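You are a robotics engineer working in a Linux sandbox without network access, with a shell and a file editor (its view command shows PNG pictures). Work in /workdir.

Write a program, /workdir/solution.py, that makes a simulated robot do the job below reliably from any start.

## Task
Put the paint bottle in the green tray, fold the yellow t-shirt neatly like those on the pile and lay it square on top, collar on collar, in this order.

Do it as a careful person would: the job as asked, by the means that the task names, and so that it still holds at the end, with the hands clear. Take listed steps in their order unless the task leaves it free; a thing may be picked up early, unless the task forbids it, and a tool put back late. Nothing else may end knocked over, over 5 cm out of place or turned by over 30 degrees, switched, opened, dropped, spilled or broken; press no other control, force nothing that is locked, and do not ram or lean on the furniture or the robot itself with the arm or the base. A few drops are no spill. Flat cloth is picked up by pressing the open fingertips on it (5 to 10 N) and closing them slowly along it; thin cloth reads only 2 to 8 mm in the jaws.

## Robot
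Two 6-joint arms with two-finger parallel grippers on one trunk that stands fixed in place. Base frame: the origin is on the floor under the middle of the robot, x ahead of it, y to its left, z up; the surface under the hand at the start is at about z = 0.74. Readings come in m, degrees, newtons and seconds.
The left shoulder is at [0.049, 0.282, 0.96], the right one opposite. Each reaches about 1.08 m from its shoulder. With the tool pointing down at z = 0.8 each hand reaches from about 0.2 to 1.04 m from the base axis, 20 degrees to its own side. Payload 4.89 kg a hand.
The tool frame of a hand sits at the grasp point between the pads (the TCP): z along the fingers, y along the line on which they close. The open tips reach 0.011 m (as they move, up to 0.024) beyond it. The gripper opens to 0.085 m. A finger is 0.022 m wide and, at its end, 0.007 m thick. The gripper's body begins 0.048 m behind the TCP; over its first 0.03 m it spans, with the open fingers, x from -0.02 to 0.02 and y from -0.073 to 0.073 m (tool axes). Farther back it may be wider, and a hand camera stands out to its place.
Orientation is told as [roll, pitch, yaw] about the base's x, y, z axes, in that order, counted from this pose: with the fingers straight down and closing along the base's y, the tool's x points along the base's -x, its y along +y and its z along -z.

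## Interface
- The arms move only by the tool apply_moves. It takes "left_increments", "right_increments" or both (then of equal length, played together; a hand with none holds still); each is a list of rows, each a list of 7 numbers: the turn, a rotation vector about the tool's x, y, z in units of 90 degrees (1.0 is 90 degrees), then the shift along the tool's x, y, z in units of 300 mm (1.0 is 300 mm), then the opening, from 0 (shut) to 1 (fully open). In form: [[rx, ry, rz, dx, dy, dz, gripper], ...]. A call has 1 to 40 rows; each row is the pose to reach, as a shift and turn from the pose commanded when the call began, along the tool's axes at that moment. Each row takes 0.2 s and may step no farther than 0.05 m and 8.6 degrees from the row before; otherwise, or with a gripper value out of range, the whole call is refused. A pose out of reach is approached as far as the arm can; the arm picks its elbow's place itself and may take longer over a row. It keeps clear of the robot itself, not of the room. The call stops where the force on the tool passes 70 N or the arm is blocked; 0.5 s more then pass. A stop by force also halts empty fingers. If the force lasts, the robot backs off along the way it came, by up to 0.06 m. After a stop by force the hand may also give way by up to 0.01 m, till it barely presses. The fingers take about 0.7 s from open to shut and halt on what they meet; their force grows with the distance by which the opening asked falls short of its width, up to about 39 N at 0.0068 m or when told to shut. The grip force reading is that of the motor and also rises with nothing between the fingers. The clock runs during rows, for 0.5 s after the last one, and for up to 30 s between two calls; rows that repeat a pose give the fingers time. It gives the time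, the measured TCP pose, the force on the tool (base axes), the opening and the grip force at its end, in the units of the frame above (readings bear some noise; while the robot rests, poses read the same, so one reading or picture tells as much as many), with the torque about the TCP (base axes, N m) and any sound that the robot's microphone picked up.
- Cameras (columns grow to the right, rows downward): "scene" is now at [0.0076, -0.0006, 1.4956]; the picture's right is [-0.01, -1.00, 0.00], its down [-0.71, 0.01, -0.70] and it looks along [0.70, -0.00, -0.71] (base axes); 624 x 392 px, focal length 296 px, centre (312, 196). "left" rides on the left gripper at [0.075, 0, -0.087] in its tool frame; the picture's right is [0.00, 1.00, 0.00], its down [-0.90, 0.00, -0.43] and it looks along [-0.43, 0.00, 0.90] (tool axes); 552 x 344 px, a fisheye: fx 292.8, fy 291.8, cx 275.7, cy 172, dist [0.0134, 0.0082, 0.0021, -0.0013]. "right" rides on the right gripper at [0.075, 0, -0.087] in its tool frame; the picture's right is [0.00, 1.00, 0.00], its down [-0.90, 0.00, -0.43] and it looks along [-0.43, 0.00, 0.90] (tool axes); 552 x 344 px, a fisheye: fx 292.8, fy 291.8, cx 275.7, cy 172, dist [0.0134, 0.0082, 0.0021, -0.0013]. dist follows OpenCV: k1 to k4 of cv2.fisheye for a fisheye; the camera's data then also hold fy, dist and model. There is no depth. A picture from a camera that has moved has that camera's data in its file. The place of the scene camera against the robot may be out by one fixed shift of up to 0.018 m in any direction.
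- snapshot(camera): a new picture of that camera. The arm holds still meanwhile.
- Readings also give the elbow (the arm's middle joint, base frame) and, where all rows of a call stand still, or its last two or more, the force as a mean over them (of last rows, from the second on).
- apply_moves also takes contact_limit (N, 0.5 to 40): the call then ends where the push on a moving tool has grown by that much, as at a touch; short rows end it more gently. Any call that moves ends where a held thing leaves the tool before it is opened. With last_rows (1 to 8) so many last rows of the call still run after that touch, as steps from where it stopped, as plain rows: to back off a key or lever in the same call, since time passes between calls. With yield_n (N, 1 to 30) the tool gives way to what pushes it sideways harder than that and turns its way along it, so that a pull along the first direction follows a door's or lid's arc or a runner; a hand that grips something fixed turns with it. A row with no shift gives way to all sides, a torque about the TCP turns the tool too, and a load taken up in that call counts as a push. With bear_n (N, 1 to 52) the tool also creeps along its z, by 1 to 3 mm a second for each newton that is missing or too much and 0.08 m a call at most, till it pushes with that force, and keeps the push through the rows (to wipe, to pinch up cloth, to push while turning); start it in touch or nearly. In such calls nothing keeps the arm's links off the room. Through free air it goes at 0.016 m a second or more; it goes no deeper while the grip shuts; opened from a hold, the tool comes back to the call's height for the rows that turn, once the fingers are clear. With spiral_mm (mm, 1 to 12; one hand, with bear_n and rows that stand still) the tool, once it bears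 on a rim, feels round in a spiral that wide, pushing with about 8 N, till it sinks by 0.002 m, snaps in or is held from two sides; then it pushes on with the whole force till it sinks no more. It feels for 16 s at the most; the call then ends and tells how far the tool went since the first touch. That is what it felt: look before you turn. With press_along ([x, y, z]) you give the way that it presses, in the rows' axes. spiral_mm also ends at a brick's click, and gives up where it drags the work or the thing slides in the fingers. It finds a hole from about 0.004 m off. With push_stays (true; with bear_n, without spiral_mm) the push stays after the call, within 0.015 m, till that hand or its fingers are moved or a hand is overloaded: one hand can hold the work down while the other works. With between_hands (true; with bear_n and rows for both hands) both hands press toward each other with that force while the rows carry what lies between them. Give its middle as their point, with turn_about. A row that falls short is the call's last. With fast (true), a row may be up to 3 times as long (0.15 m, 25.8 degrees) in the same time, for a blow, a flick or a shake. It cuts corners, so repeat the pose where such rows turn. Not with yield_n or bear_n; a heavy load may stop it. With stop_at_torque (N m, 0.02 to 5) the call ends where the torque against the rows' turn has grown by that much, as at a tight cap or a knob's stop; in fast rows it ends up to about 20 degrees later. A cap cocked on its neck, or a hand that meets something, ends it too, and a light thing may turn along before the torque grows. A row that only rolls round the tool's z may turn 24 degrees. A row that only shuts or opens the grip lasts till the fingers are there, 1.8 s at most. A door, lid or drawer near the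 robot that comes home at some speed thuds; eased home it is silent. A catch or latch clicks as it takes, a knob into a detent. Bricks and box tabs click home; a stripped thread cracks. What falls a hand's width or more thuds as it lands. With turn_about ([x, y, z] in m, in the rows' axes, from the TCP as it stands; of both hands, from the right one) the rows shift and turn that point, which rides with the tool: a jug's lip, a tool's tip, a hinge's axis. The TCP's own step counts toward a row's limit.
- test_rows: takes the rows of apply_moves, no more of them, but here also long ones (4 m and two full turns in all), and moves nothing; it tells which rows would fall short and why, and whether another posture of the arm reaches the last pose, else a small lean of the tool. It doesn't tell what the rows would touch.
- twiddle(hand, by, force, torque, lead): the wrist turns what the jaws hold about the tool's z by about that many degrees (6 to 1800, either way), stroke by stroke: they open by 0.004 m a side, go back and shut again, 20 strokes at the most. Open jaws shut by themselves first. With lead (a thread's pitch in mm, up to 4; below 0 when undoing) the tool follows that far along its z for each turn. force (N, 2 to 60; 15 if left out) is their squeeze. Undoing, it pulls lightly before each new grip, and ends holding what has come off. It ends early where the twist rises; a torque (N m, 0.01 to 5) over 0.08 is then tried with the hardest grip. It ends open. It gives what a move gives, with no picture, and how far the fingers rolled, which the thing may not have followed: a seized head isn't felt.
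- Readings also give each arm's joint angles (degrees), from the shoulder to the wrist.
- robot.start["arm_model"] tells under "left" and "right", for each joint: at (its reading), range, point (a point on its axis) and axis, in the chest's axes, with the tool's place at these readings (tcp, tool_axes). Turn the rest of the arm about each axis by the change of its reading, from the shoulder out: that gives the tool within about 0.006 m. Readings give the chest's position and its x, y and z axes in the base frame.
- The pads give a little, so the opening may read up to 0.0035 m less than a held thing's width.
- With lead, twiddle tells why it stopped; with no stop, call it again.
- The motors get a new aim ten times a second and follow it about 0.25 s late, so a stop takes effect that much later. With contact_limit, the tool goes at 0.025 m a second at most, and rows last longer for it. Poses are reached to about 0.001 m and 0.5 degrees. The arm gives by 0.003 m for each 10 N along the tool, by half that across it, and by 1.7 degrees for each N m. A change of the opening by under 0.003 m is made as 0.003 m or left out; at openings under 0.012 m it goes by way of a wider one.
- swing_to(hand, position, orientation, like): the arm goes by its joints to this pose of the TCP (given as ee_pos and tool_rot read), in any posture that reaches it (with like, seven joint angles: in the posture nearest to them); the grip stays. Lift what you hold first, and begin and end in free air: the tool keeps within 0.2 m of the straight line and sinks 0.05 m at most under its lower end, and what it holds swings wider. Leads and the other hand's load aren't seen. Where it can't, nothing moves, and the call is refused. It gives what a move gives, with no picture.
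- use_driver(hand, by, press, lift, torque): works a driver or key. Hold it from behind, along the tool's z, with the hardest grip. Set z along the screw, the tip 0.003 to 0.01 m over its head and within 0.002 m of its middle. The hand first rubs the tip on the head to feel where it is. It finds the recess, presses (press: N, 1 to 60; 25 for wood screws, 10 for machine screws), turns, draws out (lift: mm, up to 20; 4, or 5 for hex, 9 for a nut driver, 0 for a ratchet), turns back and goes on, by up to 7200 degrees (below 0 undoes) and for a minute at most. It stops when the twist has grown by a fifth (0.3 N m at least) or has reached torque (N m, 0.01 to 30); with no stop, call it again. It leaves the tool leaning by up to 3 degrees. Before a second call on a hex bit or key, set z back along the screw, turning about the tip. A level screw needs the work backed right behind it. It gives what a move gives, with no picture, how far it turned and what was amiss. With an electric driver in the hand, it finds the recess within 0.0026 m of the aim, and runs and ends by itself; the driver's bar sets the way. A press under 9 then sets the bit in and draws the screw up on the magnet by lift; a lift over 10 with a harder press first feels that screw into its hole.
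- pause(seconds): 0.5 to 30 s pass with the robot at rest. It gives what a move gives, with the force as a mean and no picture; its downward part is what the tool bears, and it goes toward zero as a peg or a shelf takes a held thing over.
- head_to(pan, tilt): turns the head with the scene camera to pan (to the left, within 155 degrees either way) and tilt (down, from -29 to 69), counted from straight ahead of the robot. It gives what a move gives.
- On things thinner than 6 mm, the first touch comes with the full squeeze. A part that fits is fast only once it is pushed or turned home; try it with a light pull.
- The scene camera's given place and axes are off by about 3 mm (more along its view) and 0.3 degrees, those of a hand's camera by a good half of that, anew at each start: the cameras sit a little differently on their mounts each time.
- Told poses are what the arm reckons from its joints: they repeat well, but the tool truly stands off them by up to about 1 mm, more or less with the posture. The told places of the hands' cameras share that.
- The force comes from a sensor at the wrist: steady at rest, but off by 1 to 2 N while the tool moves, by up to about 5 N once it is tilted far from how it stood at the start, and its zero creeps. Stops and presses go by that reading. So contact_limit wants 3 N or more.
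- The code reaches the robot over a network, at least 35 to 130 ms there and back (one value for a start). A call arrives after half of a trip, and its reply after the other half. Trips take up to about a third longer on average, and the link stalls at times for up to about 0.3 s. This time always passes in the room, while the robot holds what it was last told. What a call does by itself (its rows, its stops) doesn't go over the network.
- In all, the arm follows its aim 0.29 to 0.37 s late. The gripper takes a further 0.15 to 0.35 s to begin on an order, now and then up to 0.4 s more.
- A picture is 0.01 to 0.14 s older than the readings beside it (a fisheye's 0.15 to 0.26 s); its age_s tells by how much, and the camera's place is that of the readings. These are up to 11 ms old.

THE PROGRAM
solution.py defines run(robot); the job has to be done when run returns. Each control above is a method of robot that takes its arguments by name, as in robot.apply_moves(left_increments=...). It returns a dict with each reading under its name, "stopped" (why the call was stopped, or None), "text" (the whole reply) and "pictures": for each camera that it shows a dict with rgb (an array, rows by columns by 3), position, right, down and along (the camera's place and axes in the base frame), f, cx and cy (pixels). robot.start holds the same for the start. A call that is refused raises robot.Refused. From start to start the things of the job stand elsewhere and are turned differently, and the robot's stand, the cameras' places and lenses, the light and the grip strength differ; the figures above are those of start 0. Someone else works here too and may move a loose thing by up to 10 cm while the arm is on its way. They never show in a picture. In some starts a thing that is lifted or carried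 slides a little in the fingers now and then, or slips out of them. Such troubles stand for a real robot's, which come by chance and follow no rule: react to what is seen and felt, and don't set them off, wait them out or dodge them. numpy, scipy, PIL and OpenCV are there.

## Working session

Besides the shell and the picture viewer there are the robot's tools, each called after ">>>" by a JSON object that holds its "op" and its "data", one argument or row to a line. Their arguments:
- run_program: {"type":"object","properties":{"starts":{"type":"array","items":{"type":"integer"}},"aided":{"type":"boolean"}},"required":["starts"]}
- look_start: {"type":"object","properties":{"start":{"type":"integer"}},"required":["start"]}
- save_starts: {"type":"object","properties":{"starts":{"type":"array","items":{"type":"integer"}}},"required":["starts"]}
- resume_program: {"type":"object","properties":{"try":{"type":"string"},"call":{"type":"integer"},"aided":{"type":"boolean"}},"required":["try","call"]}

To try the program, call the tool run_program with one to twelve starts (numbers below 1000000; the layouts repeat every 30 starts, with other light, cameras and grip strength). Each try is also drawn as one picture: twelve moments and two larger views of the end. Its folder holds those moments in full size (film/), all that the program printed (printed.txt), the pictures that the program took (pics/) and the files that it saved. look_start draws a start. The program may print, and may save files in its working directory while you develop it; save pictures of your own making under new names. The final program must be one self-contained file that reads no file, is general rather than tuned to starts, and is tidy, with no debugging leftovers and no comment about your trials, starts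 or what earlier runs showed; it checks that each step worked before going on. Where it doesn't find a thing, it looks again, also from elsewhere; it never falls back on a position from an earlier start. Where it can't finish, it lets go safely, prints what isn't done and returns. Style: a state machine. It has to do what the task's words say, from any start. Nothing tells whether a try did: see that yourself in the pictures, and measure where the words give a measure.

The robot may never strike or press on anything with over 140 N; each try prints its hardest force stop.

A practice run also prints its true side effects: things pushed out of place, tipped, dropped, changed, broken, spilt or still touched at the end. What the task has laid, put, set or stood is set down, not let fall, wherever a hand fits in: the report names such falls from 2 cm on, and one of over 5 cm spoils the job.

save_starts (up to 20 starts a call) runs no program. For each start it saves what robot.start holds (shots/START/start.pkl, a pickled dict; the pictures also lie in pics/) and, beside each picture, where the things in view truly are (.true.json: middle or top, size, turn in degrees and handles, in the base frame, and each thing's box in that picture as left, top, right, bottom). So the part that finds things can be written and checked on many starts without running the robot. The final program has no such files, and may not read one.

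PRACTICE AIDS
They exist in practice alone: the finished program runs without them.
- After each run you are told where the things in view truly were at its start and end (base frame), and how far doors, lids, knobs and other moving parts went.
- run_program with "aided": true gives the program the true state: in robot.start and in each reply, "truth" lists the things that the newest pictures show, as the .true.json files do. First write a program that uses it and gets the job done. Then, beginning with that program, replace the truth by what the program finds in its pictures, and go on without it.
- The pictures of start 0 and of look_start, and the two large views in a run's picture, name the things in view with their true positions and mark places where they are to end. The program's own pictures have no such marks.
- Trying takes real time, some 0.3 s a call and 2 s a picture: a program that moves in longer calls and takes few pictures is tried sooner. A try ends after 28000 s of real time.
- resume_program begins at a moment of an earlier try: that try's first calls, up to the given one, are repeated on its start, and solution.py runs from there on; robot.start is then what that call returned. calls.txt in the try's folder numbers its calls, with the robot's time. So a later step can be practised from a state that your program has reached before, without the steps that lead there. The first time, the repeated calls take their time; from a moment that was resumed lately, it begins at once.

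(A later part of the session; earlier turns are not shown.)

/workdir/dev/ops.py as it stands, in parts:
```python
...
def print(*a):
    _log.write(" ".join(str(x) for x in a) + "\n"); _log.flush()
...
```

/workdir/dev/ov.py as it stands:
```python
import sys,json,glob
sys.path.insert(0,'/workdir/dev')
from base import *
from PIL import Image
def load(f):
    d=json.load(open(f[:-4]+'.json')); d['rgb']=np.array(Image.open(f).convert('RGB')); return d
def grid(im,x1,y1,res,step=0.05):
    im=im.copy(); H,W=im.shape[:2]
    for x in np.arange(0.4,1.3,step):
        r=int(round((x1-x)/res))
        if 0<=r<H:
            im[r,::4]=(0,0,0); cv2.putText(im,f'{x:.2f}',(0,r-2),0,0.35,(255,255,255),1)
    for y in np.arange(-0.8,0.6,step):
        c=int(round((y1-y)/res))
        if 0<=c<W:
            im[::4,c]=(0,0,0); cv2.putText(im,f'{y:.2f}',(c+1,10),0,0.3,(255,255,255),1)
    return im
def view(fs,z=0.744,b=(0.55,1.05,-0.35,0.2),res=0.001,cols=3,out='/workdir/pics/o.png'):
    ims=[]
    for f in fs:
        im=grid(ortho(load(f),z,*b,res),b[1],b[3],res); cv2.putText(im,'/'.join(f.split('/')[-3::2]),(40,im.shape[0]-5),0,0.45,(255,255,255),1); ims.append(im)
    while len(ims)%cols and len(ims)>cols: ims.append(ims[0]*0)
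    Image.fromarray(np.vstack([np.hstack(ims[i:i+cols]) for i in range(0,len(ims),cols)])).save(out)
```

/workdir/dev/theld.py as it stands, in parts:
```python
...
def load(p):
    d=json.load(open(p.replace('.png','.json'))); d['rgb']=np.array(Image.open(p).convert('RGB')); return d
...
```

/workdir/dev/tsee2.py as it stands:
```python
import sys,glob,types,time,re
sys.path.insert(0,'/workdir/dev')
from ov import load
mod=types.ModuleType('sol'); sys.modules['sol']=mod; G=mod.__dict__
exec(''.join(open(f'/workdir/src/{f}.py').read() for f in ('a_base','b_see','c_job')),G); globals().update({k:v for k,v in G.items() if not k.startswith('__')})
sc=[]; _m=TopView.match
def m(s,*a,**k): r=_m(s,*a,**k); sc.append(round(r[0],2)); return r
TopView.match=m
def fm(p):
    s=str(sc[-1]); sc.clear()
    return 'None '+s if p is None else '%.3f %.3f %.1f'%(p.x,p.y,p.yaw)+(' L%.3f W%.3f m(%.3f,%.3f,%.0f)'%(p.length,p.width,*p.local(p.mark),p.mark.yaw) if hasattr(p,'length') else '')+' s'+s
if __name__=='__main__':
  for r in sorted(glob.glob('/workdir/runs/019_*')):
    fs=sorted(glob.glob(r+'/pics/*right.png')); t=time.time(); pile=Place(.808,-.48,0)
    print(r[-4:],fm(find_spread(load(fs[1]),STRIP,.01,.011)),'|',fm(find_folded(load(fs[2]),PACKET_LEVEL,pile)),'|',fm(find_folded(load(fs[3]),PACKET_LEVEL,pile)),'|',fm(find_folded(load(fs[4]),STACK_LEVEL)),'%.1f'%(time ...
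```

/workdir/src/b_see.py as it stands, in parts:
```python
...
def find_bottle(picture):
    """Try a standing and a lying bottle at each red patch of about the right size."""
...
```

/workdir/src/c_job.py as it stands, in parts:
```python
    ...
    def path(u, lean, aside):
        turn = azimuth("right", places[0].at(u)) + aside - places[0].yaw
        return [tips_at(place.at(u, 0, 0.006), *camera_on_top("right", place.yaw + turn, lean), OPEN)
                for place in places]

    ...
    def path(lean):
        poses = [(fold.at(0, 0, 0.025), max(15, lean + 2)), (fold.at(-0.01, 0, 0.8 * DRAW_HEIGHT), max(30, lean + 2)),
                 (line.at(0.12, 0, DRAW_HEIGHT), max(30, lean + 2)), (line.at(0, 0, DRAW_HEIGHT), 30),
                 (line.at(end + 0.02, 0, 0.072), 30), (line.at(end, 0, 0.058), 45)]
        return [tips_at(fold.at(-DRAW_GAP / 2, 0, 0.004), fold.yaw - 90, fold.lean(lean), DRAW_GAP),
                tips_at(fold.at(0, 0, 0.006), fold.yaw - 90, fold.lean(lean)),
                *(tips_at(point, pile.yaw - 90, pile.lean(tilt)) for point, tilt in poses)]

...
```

>>> {"op": "run_program", "data": {
  "starts": [3097,3098,3102,3108,3109,3111,3114,3119,3105,3096,3110,3090]
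}}

```text
start 3097: the program ran to its end; ended at 278 s after 108 calls; force stops 0; side effects: none; picture: runs/031_start3097/film.png
truly, at the start (base frame, m): paint bottle middle [0.629, -0.188, 0.79], turned -81.0 degrees; green tray inside top [0.684, 0.273, 0.744], turned -89.0 degrees; yellow t-shirt middle [0.799, 0.025, 0.742], its own corners (two of the hem, then the upper outer ends) [[0.617, 0.16, 0.742], [0.616, -0.11, 0.745], [0.886, -0.185, 0.743], [0.887, 0.234, 0.743]], the middle of its top edge [0.96, 0.025, 0.742], 100% lying open; green tray middle [0.684, 0.273, 0.75], turned -89.0 degrees; folded yellow t-shirt middle [0.725, -0.348, 0.77], turned -84.0 degrees; folded yellow t-shirt middle [0.723, -0.343, 0.75], turned -87.0 degrees
truly, at the end (base frame, m): paint bottle middle [0.685, 0.275, 0.794], turned -51.0 degrees; green tray inside top [0.684, 0.273, 0.744], turned -89.0 degrees; yellow t-shirt middle [0.719, -0.348, 0.791], its own corners (two of the hem, then the upper outer ends) [[0.808, -0.301, 0.791], [0.791, -0.379, 0.79], [0.764, -0.314, 0.793], [0.758, -0.382, 0.79]], the middle of its top edge [0.806, -0.34, 0.787], 29% lying open; folded yellow t-shirt middle [0.725, -0.348, 0.77], turned -84.0 degrees; folded yellow t-shirt middle [0.723, -0.343, 0.75], turned -87.0 degrees; green tray middle [0.684, 0.273, 0.75], turned -89.0 degrees; paint pot strip middle [0.76, 0.75, 0.748], turned -12.0 degrees; long wall middle [0.633, -0.83, 0.762], turned 90.0 degrees; long wall middle [0.685, -0.83, 0.762], turned -90.0 degrees
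Trying again: stopped in row 4 (right hand): the held thing left the tool; the commanded pose is now the measured one
Done.

start 3098: the program ran to its end; ended at 323 s after 115 calls; force stops 0; side effects: none; picture: runs/031_start3098/film.png
truly, at the start (base frame, m): paint bottle middle [0.714, -0.198, 0.79], turned -109.0 degrees; green tray inside top [0.753, 0.281, 0.744], turned -95.0 degrees; yellow t-shirt middle [0.849, 0.025, 0.742], its own corners (two of the hem, then the upper outer ends) [[0.667, 0.159, 0.742], [0.666, -0.11, 0.745], [0.936, -0.185, 0.743], [0.937, 0.234, 0.743]], the middle of its top edge [1.01, 0.025, 0.742], 100% lying open; green tray middle [0.753, 0.281, 0.75], turned -95.0 degrees; folded yellow t-shirt middle [0.833, -0.37, 0.77], turned -70.0 degrees; folded yellow t-shirt middle [0.829, -0.362, 0.75], turned -73.0 degrees
truly, at the end (base frame, m): paint bottle middle [0.755, 0.282, 0.794], turned -79.0 degrees; green tray inside top [0.753, 0.281, 0.744], turned -95.0 degrees; yellow t-shirt middle [0.823, -0.369, 0.791], its own corners (two of the hem, then the upper outer ends) [[0.884, -0.296, 0.787], [0.908, -0.363, 0.79], [0.84, -0.323, 0.794], [0.865, -0.354, 0.792]], the middle of its top edge [0.901, -0.342, 0.784], 28% lying open; folded yellow t-shirt middle [0.834, -0.373, 0.77], turned -72.0 degrees; green tray middle [0.753, 0.281, 0.75], turned -95.0 degrees; folded yellow t-shirt middle [0.83, -0.364, 0.75], turned -74.0 degrees; long wall middle [0.683, -0.83, 0.762], turned 90.0 degrees; paint pot strip middle [0.81, 0.75, 0.748], turned -12.0 degrees; long wall middle [0.735, -0.83, 0.762], turned -90.0 degrees
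Done.

start 3102: the program ran to its end; ended at 266 s after 103 calls; force stops 0; side effects: none; picture: runs/031_start3102/film.png
truly, at the start (base frame, m): paint bottle middle [0.766, -0.253, 0.79], turned -69.0 degrees; green tray inside top [0.707, 0.143, 0.744], turned -82.0 degrees; yellow t-shirt middle [0.799, -0.075, 0.742], its own corners (two of the hem, then the upper outer ends) [[0.616, 0.06, 0.742], [0.617, -0.209, 0.745], [0.886, -0.284, 0.743], [0.886, 0.134, 0.743]], the middle of its top edge [0.96, -0.075, 0.742], 100% lying open; folded yellow t-shirt middle [0.767, -0.445, 0.77], turned -122.0 degrees; folded yellow t-shirt middle [0.765, -0.44, 0.75], turned -125.0 degrees; green tray middle [0.707, 0.143, 0.75], turned -82.0 degrees
truly, at the end (base frame, m): paint bottle middle [0.707, 0.147, 0.794], turned -39.0 degrees; green tray inside top [0.707, 0.143, 0.744], turned -82.0 degrees; yellow t-shirt middle [0.762, -0.442, 0.793], its own corners (two of the hem, then the upper outer ends) [[0.855, -0.448, 0.789], [0.794, -0.515, 0.792], [0.814, -0.423, 0.794], [0.781, -0.49, 0.79]], the middle of its top edge [0.839, -0.489, 0.782], 28% lying open; folded yellow t-shirt middle [0.767, -0.445, 0.77], turned -122.0 degrees; folded yellow t-shirt middle [0.765, -0.44, 0.75], turned -125.0 degrees; paint pot strip middle [0.76, 0.65, 0.748], turned -12.0 degrees
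Done.

start 3108: the program ran to its end; ended at 312 s after 122 calls; force stops 0; side effects: none; picture: runs/031_start3108/film.png
truly, at the start (base frame, m): paint bottle middle [0.862, -0.237, 0.79], turned -92.0 degrees; green tray inside top [0.861, 0.215, 0.744], turned -109.0 degrees; yellow t-shirt middle [0.899, -0.075, 0.742], its own corners (two of the hem, then the upper outer ends) [[0.716, 0.059, 0.742], [0.716, -0.21, 0.745], [0.986, -0.285, 0.743], [0.987, 0.134, 0.743]], the middle of its top edge [1.06, -0.075, 0.742], 100% lying open; folded yellow t-shirt middle [0.844, -0.45, 0.77], turned -109.0 degrees; folded yellow t-shirt middle [0.841, -0.452, 0.75], turned -111.0 degrees; green tray middle [0.861, 0.215, 0.75], turned -109.0 degrees
truly, at the end (base frame, m): paint bottle middle [0.863, 0.218, 0.794], turned -64.0 degrees; green tray inside top [0.861, 0.215, 0.744], turned -109.0 degrees; yellow t-shirt middle [0.835, -0.445, 0.791], its own corners (two of the hem, then the upper outer ends) [[0.93, -0.422, 0.791], [0.894, -0.5, 0.79], [0.883, -0.415, 0.794], [0.855, -0.489, 0.79]], the middle of its top edge [0.918, -0.472, 0.786], 28% lying open; folded yellow t-shirt middle [0.843, -0.452, 0.77], turned -110.0 degrees; folded yellow t-shirt middle [0.84, -0.453, 0.75], turned -112.0 degrees; paint pot strip middle [0.86, 0.65, 0.748], turned -12.0 degrees
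Done.

start 3109: the program ran to its end; ended at 266 s after 106 calls; force stops 0; side effects: none; picture: runs/031_start3109/film.png
truly, at the start (base frame, m): paint bottle middle [0.752, -0.14, 0.79], turned -110.0 degrees; green tray inside top [0.688, 0.299, 0.744], turned -108.0 degrees; yellow t-shirt middle [0.799, 0.075, 0.742], its own corners (two of the hem, then the upper outer ends) [[0.617, 0.21, 0.742], [0.616, -0.06, 0.745], [0.886, -0.135, 0.743], [0.887, 0.284, 0.743]], the middle of its top edge [0.96, 0.075, 0.742], 100% lying open; green tray middle [0.688, 0.299, 0.75], turned -108.0 degrees; folded yellow t-shirt middle [0.758, -0.31, 0.77], turned -96.0 degrees; folded yellow t-shirt middle [0.755, -0.312, 0.75], turned -98.0 degrees; paint pot strip middle [0.76, 0.8, 0.748], turned -12.0 degrees
truly, at the end (base frame, m): paint bottle middle [0.689, 0.3, 0.794], turned -79.0 degrees; green tray inside top [0.688, 0.299, 0.744], turned -108.0 degrees; yellow t-shirt middle [0.75, -0.31, 0.793], its own corners (two of the hem, then the upper outer ends) [[0.838, -0.284, 0.788], [0.816, -0.369, 0.795], [0.784, -0.274, 0.794], [0.788, -0.342, 0.792]], the middle of its top edge [0.833, -0.316, 0.784], 28% lying open; green tray middle [0.688, 0.299, 0.75], turned -108.0 degrees; folded yellow t-shirt middle [0.758, -0.31, 0.77], turned -96.0 degrees; long wall middle [0.633, -0.78, 0.762], turned 90.0 degrees; folded yellow t-shirt middle [0.755, -0.312, 0.75], turned -98.0 degrees; long wall middle [0.685, -0.78, 0.762], turned -90.0 degrees; end wall middle [0.733, -0.805, 0.762], turned -90.0 degrees; paint pot strip middle [0.76, 0.8, 0.748], turned -12.0 degrees
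Done.

start 3111: the program ran to its end; ended at 328 s after 118 calls; force stops 0; side effects: none; picture: runs/031_start3111/film.png
truly, at the start (base frame, m): paint bottle middle [0.713, -0.317, 0.79], turned -129.0 degrees; green tray inside top [0.779, 0.145, 0.744], turned -103.0 degrees; yellow t-shirt middle [0.848, -0.125, 0.742], its own corners (two of the hem, then the upper outer ends) [[0.666, 0.009, 0.742], [0.666, -0.26, 0.745], [0.936, -0.335, 0.743], [0.936, 0.084, 0.743]], the middle of its top edge [1.009, -0.125, 0.742], 100% lying open; green tray middle [0.779, 0.145, 0.75], turned -103.0 degrees; folded yellow t-shirt middle [0.824, -0.549, 0.77], turned -63.0 degrees; folded yellow t-shirt middle [0.819, -0.544, 0.75], turned -65.0 degrees
truly, at the end (base frame, m): paint bottle middle [0.778, 0.147, 0.794], turned -96.0 degrees; green tray inside top [0.779, 0.145, 0.744], turned -103.0 degrees; yellow t-shirt middle [0.815, -0.551, 0.792], its own corners (two of the hem, then the upper outer ends) [[0.876, -0.484, 0.79], [0.9, -0.555, 0.79], [0.827, -0.5, 0.794], [0.864, -0.556, 0.789]], the middle of its top edge [0.892, -0.508, 0.788], 28% lying open; folded yellow t-shirt middle [0.824, -0.553, 0.77], turned -64.0 degrees; folded yellow t-shirt middle [0.82, -0.546, 0.75], turned -67.0 degrees; paint pot strip middle [0.81, 0.6, 0.748], turned -12.0 degrees
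Done.

start 3114: the program ran to its end; ended at 298 s after 109 calls; force stops 0; side effects: none; picture: runs/031_start3114/film.png
truly, at the start (base frame, m): paint bottle middle [0.673, -0.325, 0.79], turned -59.0 degrees; green tray inside top [0.766, 0.169, 0.744], turned -64.0 degrees; yellow t-shirt middle [0.798, -0.125, 0.742], its own corners (two of the hem, then the upper outer ends) [[0.616, 0.01, 0.742], [0.616, -0.26, 0.745], [0.886, -0.335, 0.743], [0.886, 0.084, 0.743]], the middle of its top edge [0.959, -0.125, 0.742], 100% lying open; folded yellow t-shirt middle [0.81, -0.517, 0.77], turned -94.0 degrees; folded yellow t-shirt middle [0.806, -0.518, 0.75], turned -97.0 degrees; green tray middle [0.766, 0.169, 0.75], turned -64.0 degrees
truly, at the end (base frame, m): paint bottle middle [0.767, 0.171, 0.794], turned -24.0 degrees; green tray inside top [0.766, 0.169, 0.744], turned -64.0 degrees; yellow t-shirt middle [0.797, -0.512, 0.792], its own corners (two of the hem, then the upper outer ends) [[0.879, -0.473, 0.789], [0.866, -0.552, 0.79], [0.846, -0.489, 0.791], [0.831, -0.542, 0.79]], the middle of its top edge [0.885, -0.533, 0.782], 29% lying open; paint pot strip middle [0.76, 0.6, 0.748], turned -12.0 degrees; folded yellow t-shirt middle [0.81, -0.517, 0.77], turned -94.0 degrees; folded yellow t-shirt middle [0.806, -0.518, 0.75], turned -97.0 degrees
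Done.

start 3119: the program ran to its end; ended at 318 s after 122 calls; force stops 0; side effects: none; picture: runs/031_start3119/film.png
truly, at the start (base frame, m): paint bottle middle [0.76, -0.303, 0.79], turned -108.0 degrees; green tray inside top [0.76, 0.129, 0.744], turned -87.0 degrees; yellow t-shirt middle [0.849, -0.125, 0.742], its own corners (two of the hem, then the upper outer ends) [[0.666, 0.01, 0.742], [0.667, -0.259, 0.745], [0.936, -0.334, 0.743], [0.936, 0.084, 0.743]], the middle of its top edge [1.01, -0.125, 0.742], 100% lying open; green tray middle [0.76, 0.129, 0.75], turned -87.0 degrees; folded yellow t-shirt middle [0.803, -0.526, 0.77], turned -126.0 degrees; folded yellow t-shirt middle [0.801, -0.518, 0.75], turned -128.0 degrees
truly, at the end (base frame, m): paint bottle middle [0.76, 0.133, 0.794], turned -76.0 degrees; green tray inside top [0.76, 0.129, 0.744], turned -87.0 degrees; yellow t-shirt middle [0.794, -0.521, 0.791], its own corners (two of the hem, then the upper outer ends) [[0.88, -0.538, 0.785], [0.829, -0.601, 0.79], [0.842, -0.53, 0.792], [0.802, -0.576, 0.79]], the middle of its top edge [0.867, -0.57, 0.782], 29% lying open; folded yellow t-shirt middle [0.798, -0.528, 0.77], turned -128.0 degrees; folded yellow t-shirt middle [0.797, -0.519, 0.75], turned -130.0 degrees; paint pot strip middle [0.81, 0.6, 0.748], turned -12.0 degrees
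Done.

start 3105: the program ran to its end; ended at 300 s after 113 calls; force stops 0; side effects: none; picture: runs/031_start3105/film.png
truly, at the start (base frame, m): paint bottle middle [0.689, -0.305, 0.79], turned -73.0 degrees; green tray inside top [0.672, 0.115, 0.744], turned -91.0 degrees; yellow t-shirt middle [0.798, -0.125, 0.742], its own corners (two of the hem, then the upper outer ends) [[0.616, 0.01, 0.742], [0.616, -0.26, 0.745], [0.886, -0.335, 0.743], [0.886, 0.084, 0.743]], the middle of its top edge [0.959, -0.125, 0.742], 100% lying open; folded yellow t-shirt middle [0.75, -0.482, 0.77], turned -120.0 degrees; folded yellow t-shirt middle [0.747, -0.478, 0.75], turned -123.0 degrees; green tray middle [0.672, 0.115, 0.75], turned -91.0 degrees
truly, at the end (base frame, m): paint bottle middle [0.671, 0.119, 0.794], turned -39.0 degrees; green tray inside top [0.672, 0.115, 0.744], turned -91.0 degrees; yellow t-shirt middle [0.745, -0.476, 0.791], its own corners (two of the hem, then the upper outer ends) [[0.844, -0.474, 0.791], [0.79, -0.547, 0.79], [0.8, -0.46, 0.793], [0.774, -0.515, 0.788]], the middle of its top edge [0.809, -0.529, 0.784], 29% lying open; folded yellow t-shirt middle [0.75, -0.482, 0.77], turned -120.0 degrees; folded yellow t-shirt middle [0.747, -0.478, 0.75], turned -123.0 degrees; paint pot strip middle [0.76, 0.6, 0.748], turned -12.0 degrees
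Done.

start 3096: the program ran to its end; ended at 269 s after 102 calls; force stops 0; side effects: none; picture: runs/031_start3096/film.png
truly, at the start (base frame, m): paint bottle middle [0.686, -0.191, 0.79], turned -74.0 degrees; green tray inside top [0.751, 0.177, 0.744], turned -91.0 degrees; yellow t-shirt middle [0.849, -0.025, 0.742], its own corners (two of the hem, then the upper outer ends) [[0.667, 0.109, 0.742], [0.666, -0.16, 0.745], [0.936, -0.235, 0.743], [0.937, 0.184, 0.743]], the middle of its top edge [1.01, -0.025, 0.742], 100% lying open; folded yellow t-shirt middle [0.815, -0.416, 0.77], turned -100.0 degrees; folded yellow t-shirt middle [0.812, -0.42, 0.75], turned -102.0 degrees; green tray middle [0.751, 0.177, 0.75], turned -91.0 degrees
truly, at the end (base frame, m): paint bottle middle [0.748, 0.179, 0.794], turned -51.0 degrees; green tray inside top [0.751, 0.177, 0.744], turned -91.0 degrees; yellow t-shirt middle [0.802, -0.412, 0.791], its own corners (two of the hem, then the upper outer ends) [[0.894, -0.375, 0.79], [0.867, -0.464, 0.79], [0.85, -0.386, 0.792], [0.835, -0.454, 0.79]], the middle of its top edge [0.887, -0.432, 0.785], 29% lying open; folded yellow t-shirt middle [0.815, -0.416, 0.77], turned -100.0 degrees; folded yellow t-shirt middle [0.812, -0.42, 0.75], turned -102.0 degrees; paint pot strip middle [0.81, 0.7, 0.748], turned -12.0 degrees
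Done.

start 3110: the program ran to its end; ended at 288 s after 111 calls; force stops 0; side effects: none; picture: runs/031_start3110/film.png
truly, at the start (base frame, m): paint bottle middle [0.846, -0.292, 0.79], turned -99.0 degrees; green tray inside top [0.798, 0.202, 0.744], turned -66.0 degrees; yellow t-shirt middle [0.849, -0.075, 0.742], its own corners (two of the hem, then the upper outer ends) [[0.666, 0.06, 0.742], [0.667, -0.209, 0.745], [0.936, -0.284, 0.743], [0.936, 0.134, 0.743]], the middle of its top edge [1.01, -0.075, 0.742], 100% lying open; green tray middle [0.798, 0.202, 0.75], turned -66.0 degrees; folded yellow t-shirt middle [0.825, -0.489, 0.77], turned -112.0 degrees; folded yellow t-shirt middle [0.822, -0.49, 0.75], turned -115.0 degrees
truly, at the end (base frame, m): paint bottle middle [0.801, 0.202, 0.794], turned -66.0 degrees; green tray inside top [0.798, 0.202, 0.744], turned -66.0 degrees; yellow t-shirt middle [0.816, -0.486, 0.791], its own corners (two of the hem, then the upper outer ends) [[0.9, -0.479, 0.789], [0.863, -0.548, 0.79], [0.874, -0.494, 0.791], [0.844, -0.533, 0.792]], the middle of its top edge [0.896, -0.525, 0.782], 30% lying open; folded yellow t-shirt middle [0.825, -0.488, 0.77], turned -112.0 degrees; folded yellow t-shirt middle [0.822, -0.489, 0.75], turned -114.0 degrees; paint pot strip middle [0.81, 0.65, 0.748], turned -12.0 degrees
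Done.

start 3090: the program ran to its end; ended at 344 s after 128 calls; force stops 0; side effects: none; picture: runs/031_start3090/film.png
truly, at the start (base frame, m): paint bottle middle [0.759, -0.299, 0.79], turned -88.0 degrees; green tray inside top [0.759, 0.193, 0.744], turned -81.0 degrees; yellow t-shirt middle [0.799, -0.075, 0.742], its own corners (two of the hem, then the upper outer ends) [[0.616, 0.06, 0.742], [0.616, -0.21, 0.745], [0.886, -0.285, 0.743], [0.887, 0.134, 0.743]], the middle of its top edge [0.96, -0.075, 0.742], 100% lying open; green tray middle [0.759, 0.193, 0.75], turned -81.0 degrees; folded yellow t-shirt middle [0.785, -0.473, 0.77], turned -68.0 degrees; folded yellow t-shirt middle [0.78, -0.466, 0.75], turned -71.0 degrees
truly, at the end (base frame, m): paint bottle middle [0.759, 0.195, 0.794], turned -54.0 degrees; green tray inside top [0.759, 0.193, 0.744], turned -81.0 degrees; yellow t-shirt middle [0.776, -0.471, 0.792], its own corners (two of the hem, then the upper outer ends) [[0.84, -0.411, 0.792], [0.859, -0.466, 0.789], [0.79, -0.421, 0.794], [0.825, -0.475, 0.791]], the middle of its top edge [0.855, -0.434, 0.788], 27% lying open; folded yellow t-shirt middle [0.785, -0.475, 0.77], turned -69.0 degrees; folded yellow t-shirt middle [0.781, -0.467, 0.75], turned -72.0 degrees; paint pot strip middle [0.76, 0.65, 0.748], turned -12.0 degrees
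Trying again: stopped in row 4 (right hand): the held thing left the tool; the commanded pose is now the measured one
Done.
```

```bash
cd /workdir; python3 dev/fin.py 031 st0 st; cat dev/fin.py
```

```text
3090 L0 pk0(180,159) berth(225,6,2)(183,156) strokes 4 | st0 (191,170) mk(-26,9,8) over[fold,collar,R,L](9,12,-6,16) | st (186,166) mk(-26,3,4) over[fold,collar,R,L](6,9,-4,8)
3096 L6 pk0(176,164) berth(222,7,2)(180,163) strokes 1 | st0 (185,177) mk(-31,0,1) over[fold,collar,R,L](9,-2,6,8) | st (182,177) mk(-31,-1,0) over[fold,collar,R,L](7,-2,6,8)
3097 L7 pk0(178,170) berth(224,5,2)(185,166) strokes 1 | st0 (190,178) mk(-28,4,0) over[fold,collar,R,L](7,9,10,6) | st (188,178) mk(-28,5,0) over[fold,collar,R,L](6,8,10,6)
3098 L8 pk0(175,168) berth(224,0,1)(181,162) strokes 1 | st0 (187,171) mk(-33,6,6) over[fold,collar,R,L](12,3,-6,14) | st (186,171) mk(-28,5,5) over[fold,collar,R,L](7,6,-4,12)
3102 L12 pk0(179,158) berth(224,5,2)(184,156) strokes 1 | st0 (193,162) mk(-24,3,0) over[fold,collar,R,L](5,12,-4,4) | st (190,162) mk(-23,-1,1) over[fold,collar,R,L](1,11,-2,4)
3105 L15 pk0(180,170) berth(224,4,1)(184,168) strokes 2 | st0 (184,175) mk(-27,-6,-2) over[fold,collar,R,L](3,2,4,8) | st (185,174) mk(-25,-1,1) over[fold,collar,R,L](3,4,2,10)
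3108 L18 pk0(178,163) berth(222,2,0)(186,158) strokes 1 | st0 (196,170) mk(-22,8,12) over[fold,collar,R,L](8,15,-6,16) | st (190,167) mk(-24,2,4) over[fold,collar,R,L](7,7,-6,10)
3109 L19 pk0(174,162) berth(224,7,1)(178,158) strokes 1 | st0 (187,171) mk(-30,3,4) over[fold,collar,R,L](7,3,2,6) | st (183,169) mk(-29,-1,5) over[fold,collar,R,L](4,3,0,6)
3110 L20 pk0(180,173) berth(224,8,2)(182,174) strokes 2 | st0 (191,178) mk(-26,-3,-3) over[fold,collar,R,L](9,5,14,0) | st (185,177) mk(-25,1,0) over[fold,collar,R,L](4,4,8,6)
3111 L21 pk0(178,164) berth(224,5,1)(183,157) strokes 3 | st0 (191,169) mk(-25,11,8) over[fold,collar,R,L](7,11,-6,14) | st (187,163) mk(-26,3,3) over[fold,collar,R,L](4,8,-2,2)
3114 L24 pk0(181,171) berth(222,3,2)(183,170) strokes 0 | st0 (191,182) mk(-31,0,0) over[fold,collar,R,L](13,2,10,10) | st (191,182) mk(-31,0,0) over[fold,collar,R,L](13,2,10,10)
3119 L29 pk0(176,168) berth(223,4,2)(184,167) strokes 2 | st0 (189,173) mk(-29,9,6) over[fold,collar,R,L](10,8,-6,18) | st (187,172) mk(-27,5,3) over[fold,collar,R,L](7,7,-2,12)
"""fin.py NNN col... : sheet from an unaided run's own pictures. col = strip, pk0, pk, pile, st0, st (last). prints measures"""
import sys,glob,re,os
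sys.path.insert(0,'/workdir/dev')
from tsee2 import *
from PIL import Image
def shots(r):
    fs=[f for f in sorted(glob.glob(r+'/pics/*.png')) if not os.path.basename(f).startswith('000')]
    gaps=[]; n=0
    for l in open(r+'/calls.txt'):
        if 'snapshot' in l: gaps.append(n); n=0
        elif 'apply_moves' in l: n+=1
    assert len(gaps)==len(fs),(r,len(gaps),len(fs))
    return fs,gaps
def pick(r):
    fs,gaps=shots(r); out={}
    # the draw: a long run of moves that follows two plain looks
    ds=[i for i in range(3,len(fs)) if gaps[i]>=7 and gaps[i-1]<=2 and gaps[i-2]<=2 and gaps[i-3]>=5]
    d=ds[-1]; out.update(st0=fs[d],pk=fs[d-1],pile=fs[d-2]); e=d
    while e+1<len(fs) and gaps[e+1]>=4: e+=1
    out['st']=fs[e]; out['st1']=fs[max(d,e-1)]; out['n']=e-d
    big=[i for i in range(d) if gaps[i]>=7 and i+1<d]
    k=[i for i in big if i-1 in big][-1]; out['pk0']=fs[k]; out['strip']=fs[k-1]
    return out
def draw(pic,p,lev,label,half=.12,px=.0009,L=.089):
    n=266; px=2*half/n; t=half-np.arange(n)*px; U,V=np.meshgrid(t,t,indexing='ij')
    im=cv2.remap(np.ascontiguousarray(pic['rgb']),*project(pic,p.at(U[...,None],V[...,None],lev)),cv2.INTER_CUBIC)
    im=(255*(im/255.)**1.6).astype(np.uint8)
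    for e,c in ((0,(255,0,255)),(.025,(0,255,255))):
        a,b=L+e,.0815+e; cv2.rectangle(im,(int((half-b)/px),int((half-a)/px)),(int((half+b)/px),int((half+a)/px)),c,1)
    cv2.putText(im,label,(3,n-4),0,.45,(255,255,255),1); return im
f=lambda a:'('+','.join('%d'%round(x) for x in a)+')'
def one(a):
    r,cols=a; n=r.split('start')[-1]
    try: P=pick(r)
    except Exception as e: return n+' no draw '+repr(e),[np.zeros((266,266,3),np.uint8)]*len(cols)
    pics={k:load(v) for k,v in P.items() if k!='n'}
    cam=lambda k:below_camera(pics[k])
    pile=find_folded(pics['pile'],PILE_LEVEL); pk=find_folded(pics['pk'],PACKET_LEVEL)
    # tell the two apart: the packet is the farther one
    if pile is None or pk is None or pile.distance(pk)<.1:
        a=pile or pk; b=find_folded(pics['pk'],PACKET_LEVEL,a)
        if b.x>a.x: pk=b; pile=find_folded(pics['pile'],PILE_LEVEL,pk)
        else: pile=find_folded(pics['pile'],PILE_LEVEL,a); pk=find_folded(pics['pk'],PACKET_LEVEL,pile)
    elif pile.x>pk.x: pile,pk=find_folded(pics['pile'],PILE_LEVEL,pile),find_folded(pics['pk'],PACKET_LEVEL,pk)
    pk0=find_folded(pics['pk0'],PACKET_LEVEL,pile)
    s=f"{n} L{int(n)%30} pk0{f([pk0.length*1e3,pk0.width*1e3])} berth{f([*np.multiply(pile.local(pk),1e3),wrap(pk.yaw-pile.yaw)])}{f([pk.length*1e3,pk.width*1e3])} strokes {P['n']}"
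    for k in ('st0','st'):
        st=find_folded(pics[k],STACK_LEVEL); u,v=TopView(pics[k],pile,.14,STACK_LEVEL,.001).cloth_border()
        s+=f" | {k}"
        if st: s+=f" {f([st.length*1e3,st.width*1e3])} mk{f([*np.multiply(pile.local(st.mark),1e3),wrap(st.mark.yaw-pile.yaw)])}"
        s+=f" over[fold,collar,R,L]{f([-u.min()*1e3-89,u.max()*1e3-89,-v.min()*1e3-81.5,v.max()*1e3-81.5])}"
    T=[]
    for c in cols:
        if c=='strip': T.append(draw(pics[c],find_spread(pics[c],STRIP,.01,.011),.01,n+' '+c,half=.2,L=.178))
        else: T.append(draw(pics[c],dict(pk0=pk0,pk=pk).get(c,pile),dict(pk0=.012,pk=.012,pile=.033).get(c,.048),n+' '+c))
    return s,T
if __name__=='__main__':
    from multiprocessing import Pool
    runs=sorted(sum((glob.glob(f'/workdir/runs/{k}_*') for k in sys.argv[1].split(',')),[]),key=lambda p:int(p.split('start')[-1])); cols=sys.argv[2:] or ['st']
    with Pool(4) as p: R=p.map(one,[(r,cols) for r in runs])
    for s,_ in R: print(s)
    rows=[]
    for i in range(0,len(R),6):
        for c in range(len(cols)):
            row=[T[c] for _,T in R[i:i+6]]; rows.append(np.hstack(row+[row[0]*0]*(6-len(row))))
    Image.fromarray(np.vstack(rows)).save('/workdir/pics/o.png')
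```

View /workdir/pics/o.png

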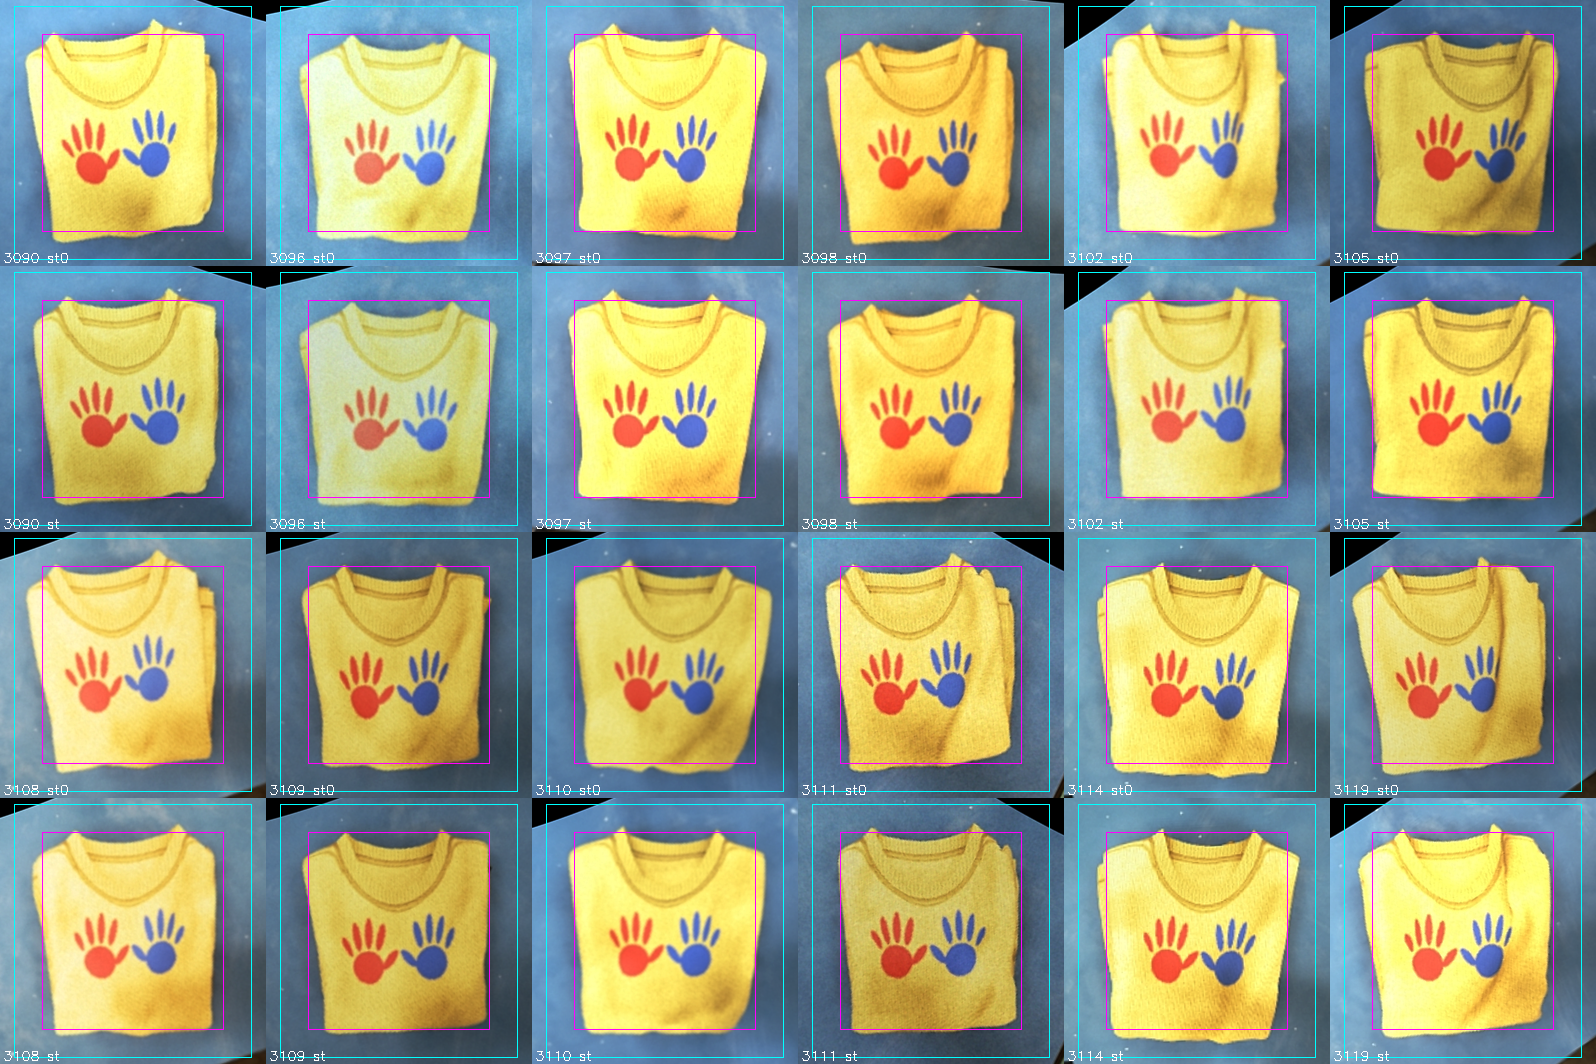

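```bash
cd /workdir; for s in 3097 3090; do echo == $s; head -c 600 runs/031_start$s/calls.txt; echo; grep -n -i -B2 -A2 "left the tool\|stopped" runs/031_start$s/calls.txt | cut -c1-220; done; ls runs/031_start3097 runs/031_start3097/film
```

```text
== 3097
1 7.3 s apply_moves
2 8.4 s pause
3 8.5 s snapshot
4 12.7 s apply_moves
5 13.8 s pause
6 13.9 s snapshot
7 22.1 s apply_moves
8 23.2 s pause
9 23.3 s snapshot
10 31.0 s apply_moves
11 32.1 s pause
12 32.2 s snapshot
13 34.6 s apply_moves
14 35.7 s pause
15 35.8 s snapshot
16 41.1 s apply_moves
17 42.6 s apply_moves
18 43.7 s apply_moves
19 44.6 s apply_moves
20 46.1 s apply_moves
21 47.6 s apply_moves
22 49.1 s apply_moves
23 50.2 s pause
24 50.3 s snapshot
25 52.4 s apply_moves
26 56.1 s apply_moves
27 58.6 s apply_moves
28 67.1 s apply_moves
29 68.2 s pause
30 68.3 s snapshot
31 70.2 s apply
== 3090
1 7.5 s apply_moves
2 8.6 s pause
3 8.7 s snapshot
4 17.3 s apply_moves
5 18.4 s pause
6 18.5 s snapshot
7 26.4 s apply_moves
8 27.5 s pause
9 27.7 s snapshot
10 30.3 s apply_moves
11 31.5 s pause
12 31.6 s snapshot
13 36.9 s apply_moves
14 38.6 s apply_moves
15 39.7 s apply_moves
16 40.7 s apply_moves
17 42.2 s apply_moves
18 43.7 s apply_moves
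19 45.3 s apply_moves
20 46.4 s pause
21 46.5 s snapshot
22 48.6 s apply_moves
23 52.3 s apply_moves
24 54.8 s apply_moves
25 63.0 s apply_moves
26 64.1 s pause
27 64.2 s snapshot
28 66.1 s apply_moves
29 67.2 s pause
30 67.3 s snapshot
31 74.4 s apply
runs/031_start3097:
calls.txt
film
film.png
pics
printed.txt
solution.py

runs/031_start3097/film:
00_0s.png
01_22s.png
02_41s.png
03_59s.png
04_79s.png
05_107s.png
06_129s.png
07_165s.png
08_184s.png
09_217s.png
10_248s.png
11_278s.png
```

View /workdir/runs/031_start3119/film.png

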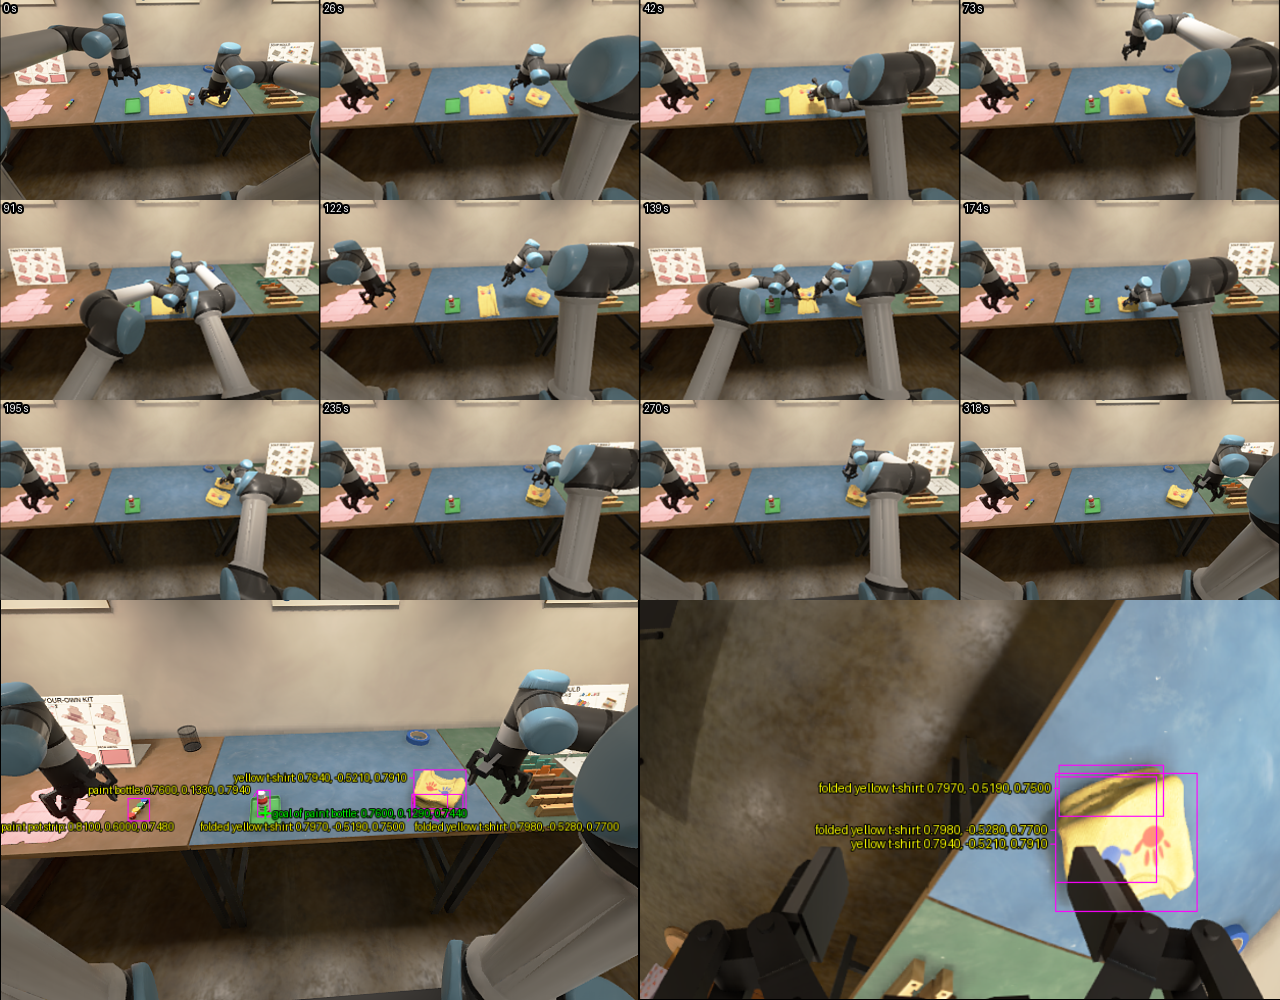

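```bash
cd /workdir; for s in 3097 3090 3096; do echo == $s; python3 - <<E
import re
prev=0;out=[]
for l in open('runs/031_start$s/calls.txt'):
    n,t,_,name=l.split()[:4]; t=float(t)
    if name=='apply_moves': out.append(f"{n}:{t-prev:.1f}")
    elif name=='snapshot': out.append('|')
    prev=t
print(' '.join(out))
E
done
```

```text
== 3097
1:7.3 | 4:4.2 | 7:8.2 | 10:7.7 | 13:2.4 | 16:5.3 17:1.5 18:1.1 19:0.9 20:1.5 21:1.5 22:1.5 | 25:2.1 26:3.7 27:2.5 28:8.5 | 31:1.9 | 34:7.3 | 37:8.6 38:1.5 39:1.3 40:8.1 41:7.7 42:2.3 43:8.7 | 46:9.7 47:5.1 48:2.7 49:1.3 50:10.9 51:3.9 52:2.3 53:9.3 54:5.2 | 57:3.4 | 60:3.4 | 63:2.4 64:1.3 65:1.3 66:4.5 67:2.9 | 70:2.5 71:1.3 72:1.3 73:3.7 74:1.3 75:1.5 76:1.1 77:2.1 | 80:2.8 | 83:2.8 | 86:4.5 87:1.4 88:1.3 89:2.3 90:5.7 91:2.3 92:4.5 | 95:6.9 96:1.3 97:1.3 98:2.3 99:6.9 | 102:8.1 | 105:1.9 | 108:4.6
== 3090
1:7.5 | 4:8.6 | 7:7.9 | 10:2.6 | 13:5.3 14:1.7 15:1.1 16:1.0 17:1.5 18:1.5 19:1.6 | 22:2.1 23:3.7 24:2.5 25:8.2 | 28:1.9 | 31:7.1 | 34:9.4 35:0.9 36:1.5 37:1.3 38:9.6 39:7.9 40:2.3 41:8.8 42:1.5 | 45:9.7 46:5.4 47:2.3 48:1.4 49:8.5 50:3.9 51:2.6 52:9.3 53:6.0 | 56:3.7 | 59:3.5 | 62:2.5 63:1.3 64:1.3 65:4.4 66:3.5 | 69:2.4 70:1.3 71:1.3 72:3.8 73:1.3 74:1.6 75:1.1 76:2.1 | 79:2.8 | 82:2.8 | 85:5.0 86:1.4 87:1.3 88:2.3 89:6.2 90:2.3 91:5.1 | 94:7.6 95:1.4 96:1.4 97:1.3 98:7.6 | 101:7.7 102:1.3 103:1.4 104:1.1 105:7.5 | 108:7.6 109:1.4 110:1.3 111:1.3 112:7.6 | 115:7.7 116:1.3 117:1.3 118:2.6 119:7.5 | 122:8.0 | 125:1.9 | 128:4.6
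== 3096
1:7.5 | 4:8.2 | 7:7.5 | 10:2.6 | 13:5.3 14:2.1 15:1.1 16:0.9 17:1.5 18:1.5 | 21:2.1 22:3.3 23:2.1 24:7.7 | 27:1.9 | 30:7.0 | 33:8.9 34:1.5 35:1.3 36:9.8 37:7.7 38:2.3 39:8.7 40:1.1 | 43:9.1 44:5.3 45:2.5 46:2.1 47:10.0 48:3.9 49:2.3 50:9.4 51:5.3 | 54:3.5 | 57:3.4 | 60:2.4 61:1.4 62:1.3 63:5.9 64:2.6 | 67:2.3 68:1.3 69:1.4 70:3.9 71:2.9 | 74:2.7 | 77:2.8 | 80:4.4 81:1.3 82:1.4 83:2.3 84:6.3 85:2.3 86:4.1 | 89:6.6 90:1.3 91:1.3 92:2.3 93:6.8 | 96:8.1 | 99:2.0 | 102:4.4
```

```bash
cd /workdir
cat > dev/moved.py <<'E'
import sys,glob,os
sys.path.insert(0,'/workdir/dev')
from tsee2 import *
def one(r):
    fs=[f for f in sorted(glob.glob(r+'/pics/*.png')) if not os.path.basename(f).startswith('000')][:6]
    out=[]
    for f in fs:
        try: b=find_bottle(load(f))
        except Exception as e: b=None
        out.append('-' if b is None else f"({b.x*1e3:.0f},{b.y*1e3:.0f})")
    return os.path.basename(r)+' '+' '.join(out)
if __name__=='__main__':
    from multiprocessing import Pool
    runs=sorted(sum((glob.glob(f'/workdir/runs/{k}_*') for k in sys.argv[1].split(',')),[]))
    with Pool(4) as p:
        for s in p.map(one,runs): print(s)
E
python3 dev/moved.py 027,030,031
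```

```text
027_start3000 (760,-300) - (760,-298) (760,-298) - (760,193)
027_start3001 (715,-270) (714,-268) - (715,-270) (715,-268) -
027_start3002 (865,-295) - (866,-293) (868,-293) - (802,203)
027_start3003 (736,-242) - (737,-241) (737,-241) - (764,198)
027_start3004 (827,-311) - (826,-310) (826,-310) - (766,204)
027_start3006 (684,-191) - (685,-191) (686,-191) - (749,177)
027_start3009 (744,-163) - (743,-163) (744,-162) - (725,251)
027_start3011 (699,-205) (700,-203) - (700,-205) (700,-204) -
027_start3014 (740,-297) - (740,-298) (741,-297) - (739,171)
027_start3015 (688,-304) (687,-301) - (688,-303) (690,-303) -
027_start3017 (807,-249) (806,-245) - (806,-246) (807,-246) -
027_start3020 (845,-292) - (845,-292) (845,-291) - (792,204)
030_start3005 (807,-272) - (807,-269) (807,-270) - (805,-264)
030_start3010 (691,-323) - (689,-321) (691,-321) - (737,150)
030_start3013 (739,-210) - (739,-209) (740,-209) - (744,192)
030_start3016 (692,-185) (692,-183) (690,-185) - (693,-185) (692,-183)
030_start3022 (700,-251) (698,-247) - (701,-250) (701,-250) -
030_start3023 (676,-244) - (677,-244) (678,-243) - (750,189)
030_start3025 (647,-167) (647,-165) - (648,-166) (648,-166) -
030_start3026 (756,-220) (755,-220) - (755,-220) (756,-220) -
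030_start3027 (782,-311) - (783,-307) (784,-307) - (743,95)
030_start3028 (639,-300) - (639,-299) (640,-298) - (739,216)
030_start3045 (690,-306) (690,-305) - (690,-306) (691,-305) -
030_start3075 (688,-303) (689,-302) - (689,-302) (691,-303) -
031_start3090 (755,-302) - (756,-299) (757,-299) - (761,193)
031_start3096 (683,-190) - (684,-191) (685,-191) - (751,179)
031_start3097 (630,-188) (627,-186) - (630,-187) (630,-187) -
031_start3098 (715,-197) - (715,-197) (716,-197) - (754,283)
031_start3102 (765,-252) - (765,-252) (766,-251) - (707,147)
031_start3105 (686,-305) (687,-300) - (688,-304) (689,-302) -
031_start3108 (863,-236) (865,-235) (860,-238) - (864,-236) (864,-236)
031_start3109 (752,-142) (751,-143) - (752,-140) (754,-140) -
031_start3110 (845,-293) - (843,-292) (844,-293) - (798,202)
031_start3111 (710,-318) - (712,-316) (713,-316) - (779,145)
031_start3114 (670,-328) - (671,-325) (673,-325) - (768,172)
031_start3119 (761,-302) - (761,-302) (762,-301) - (759,133)
```

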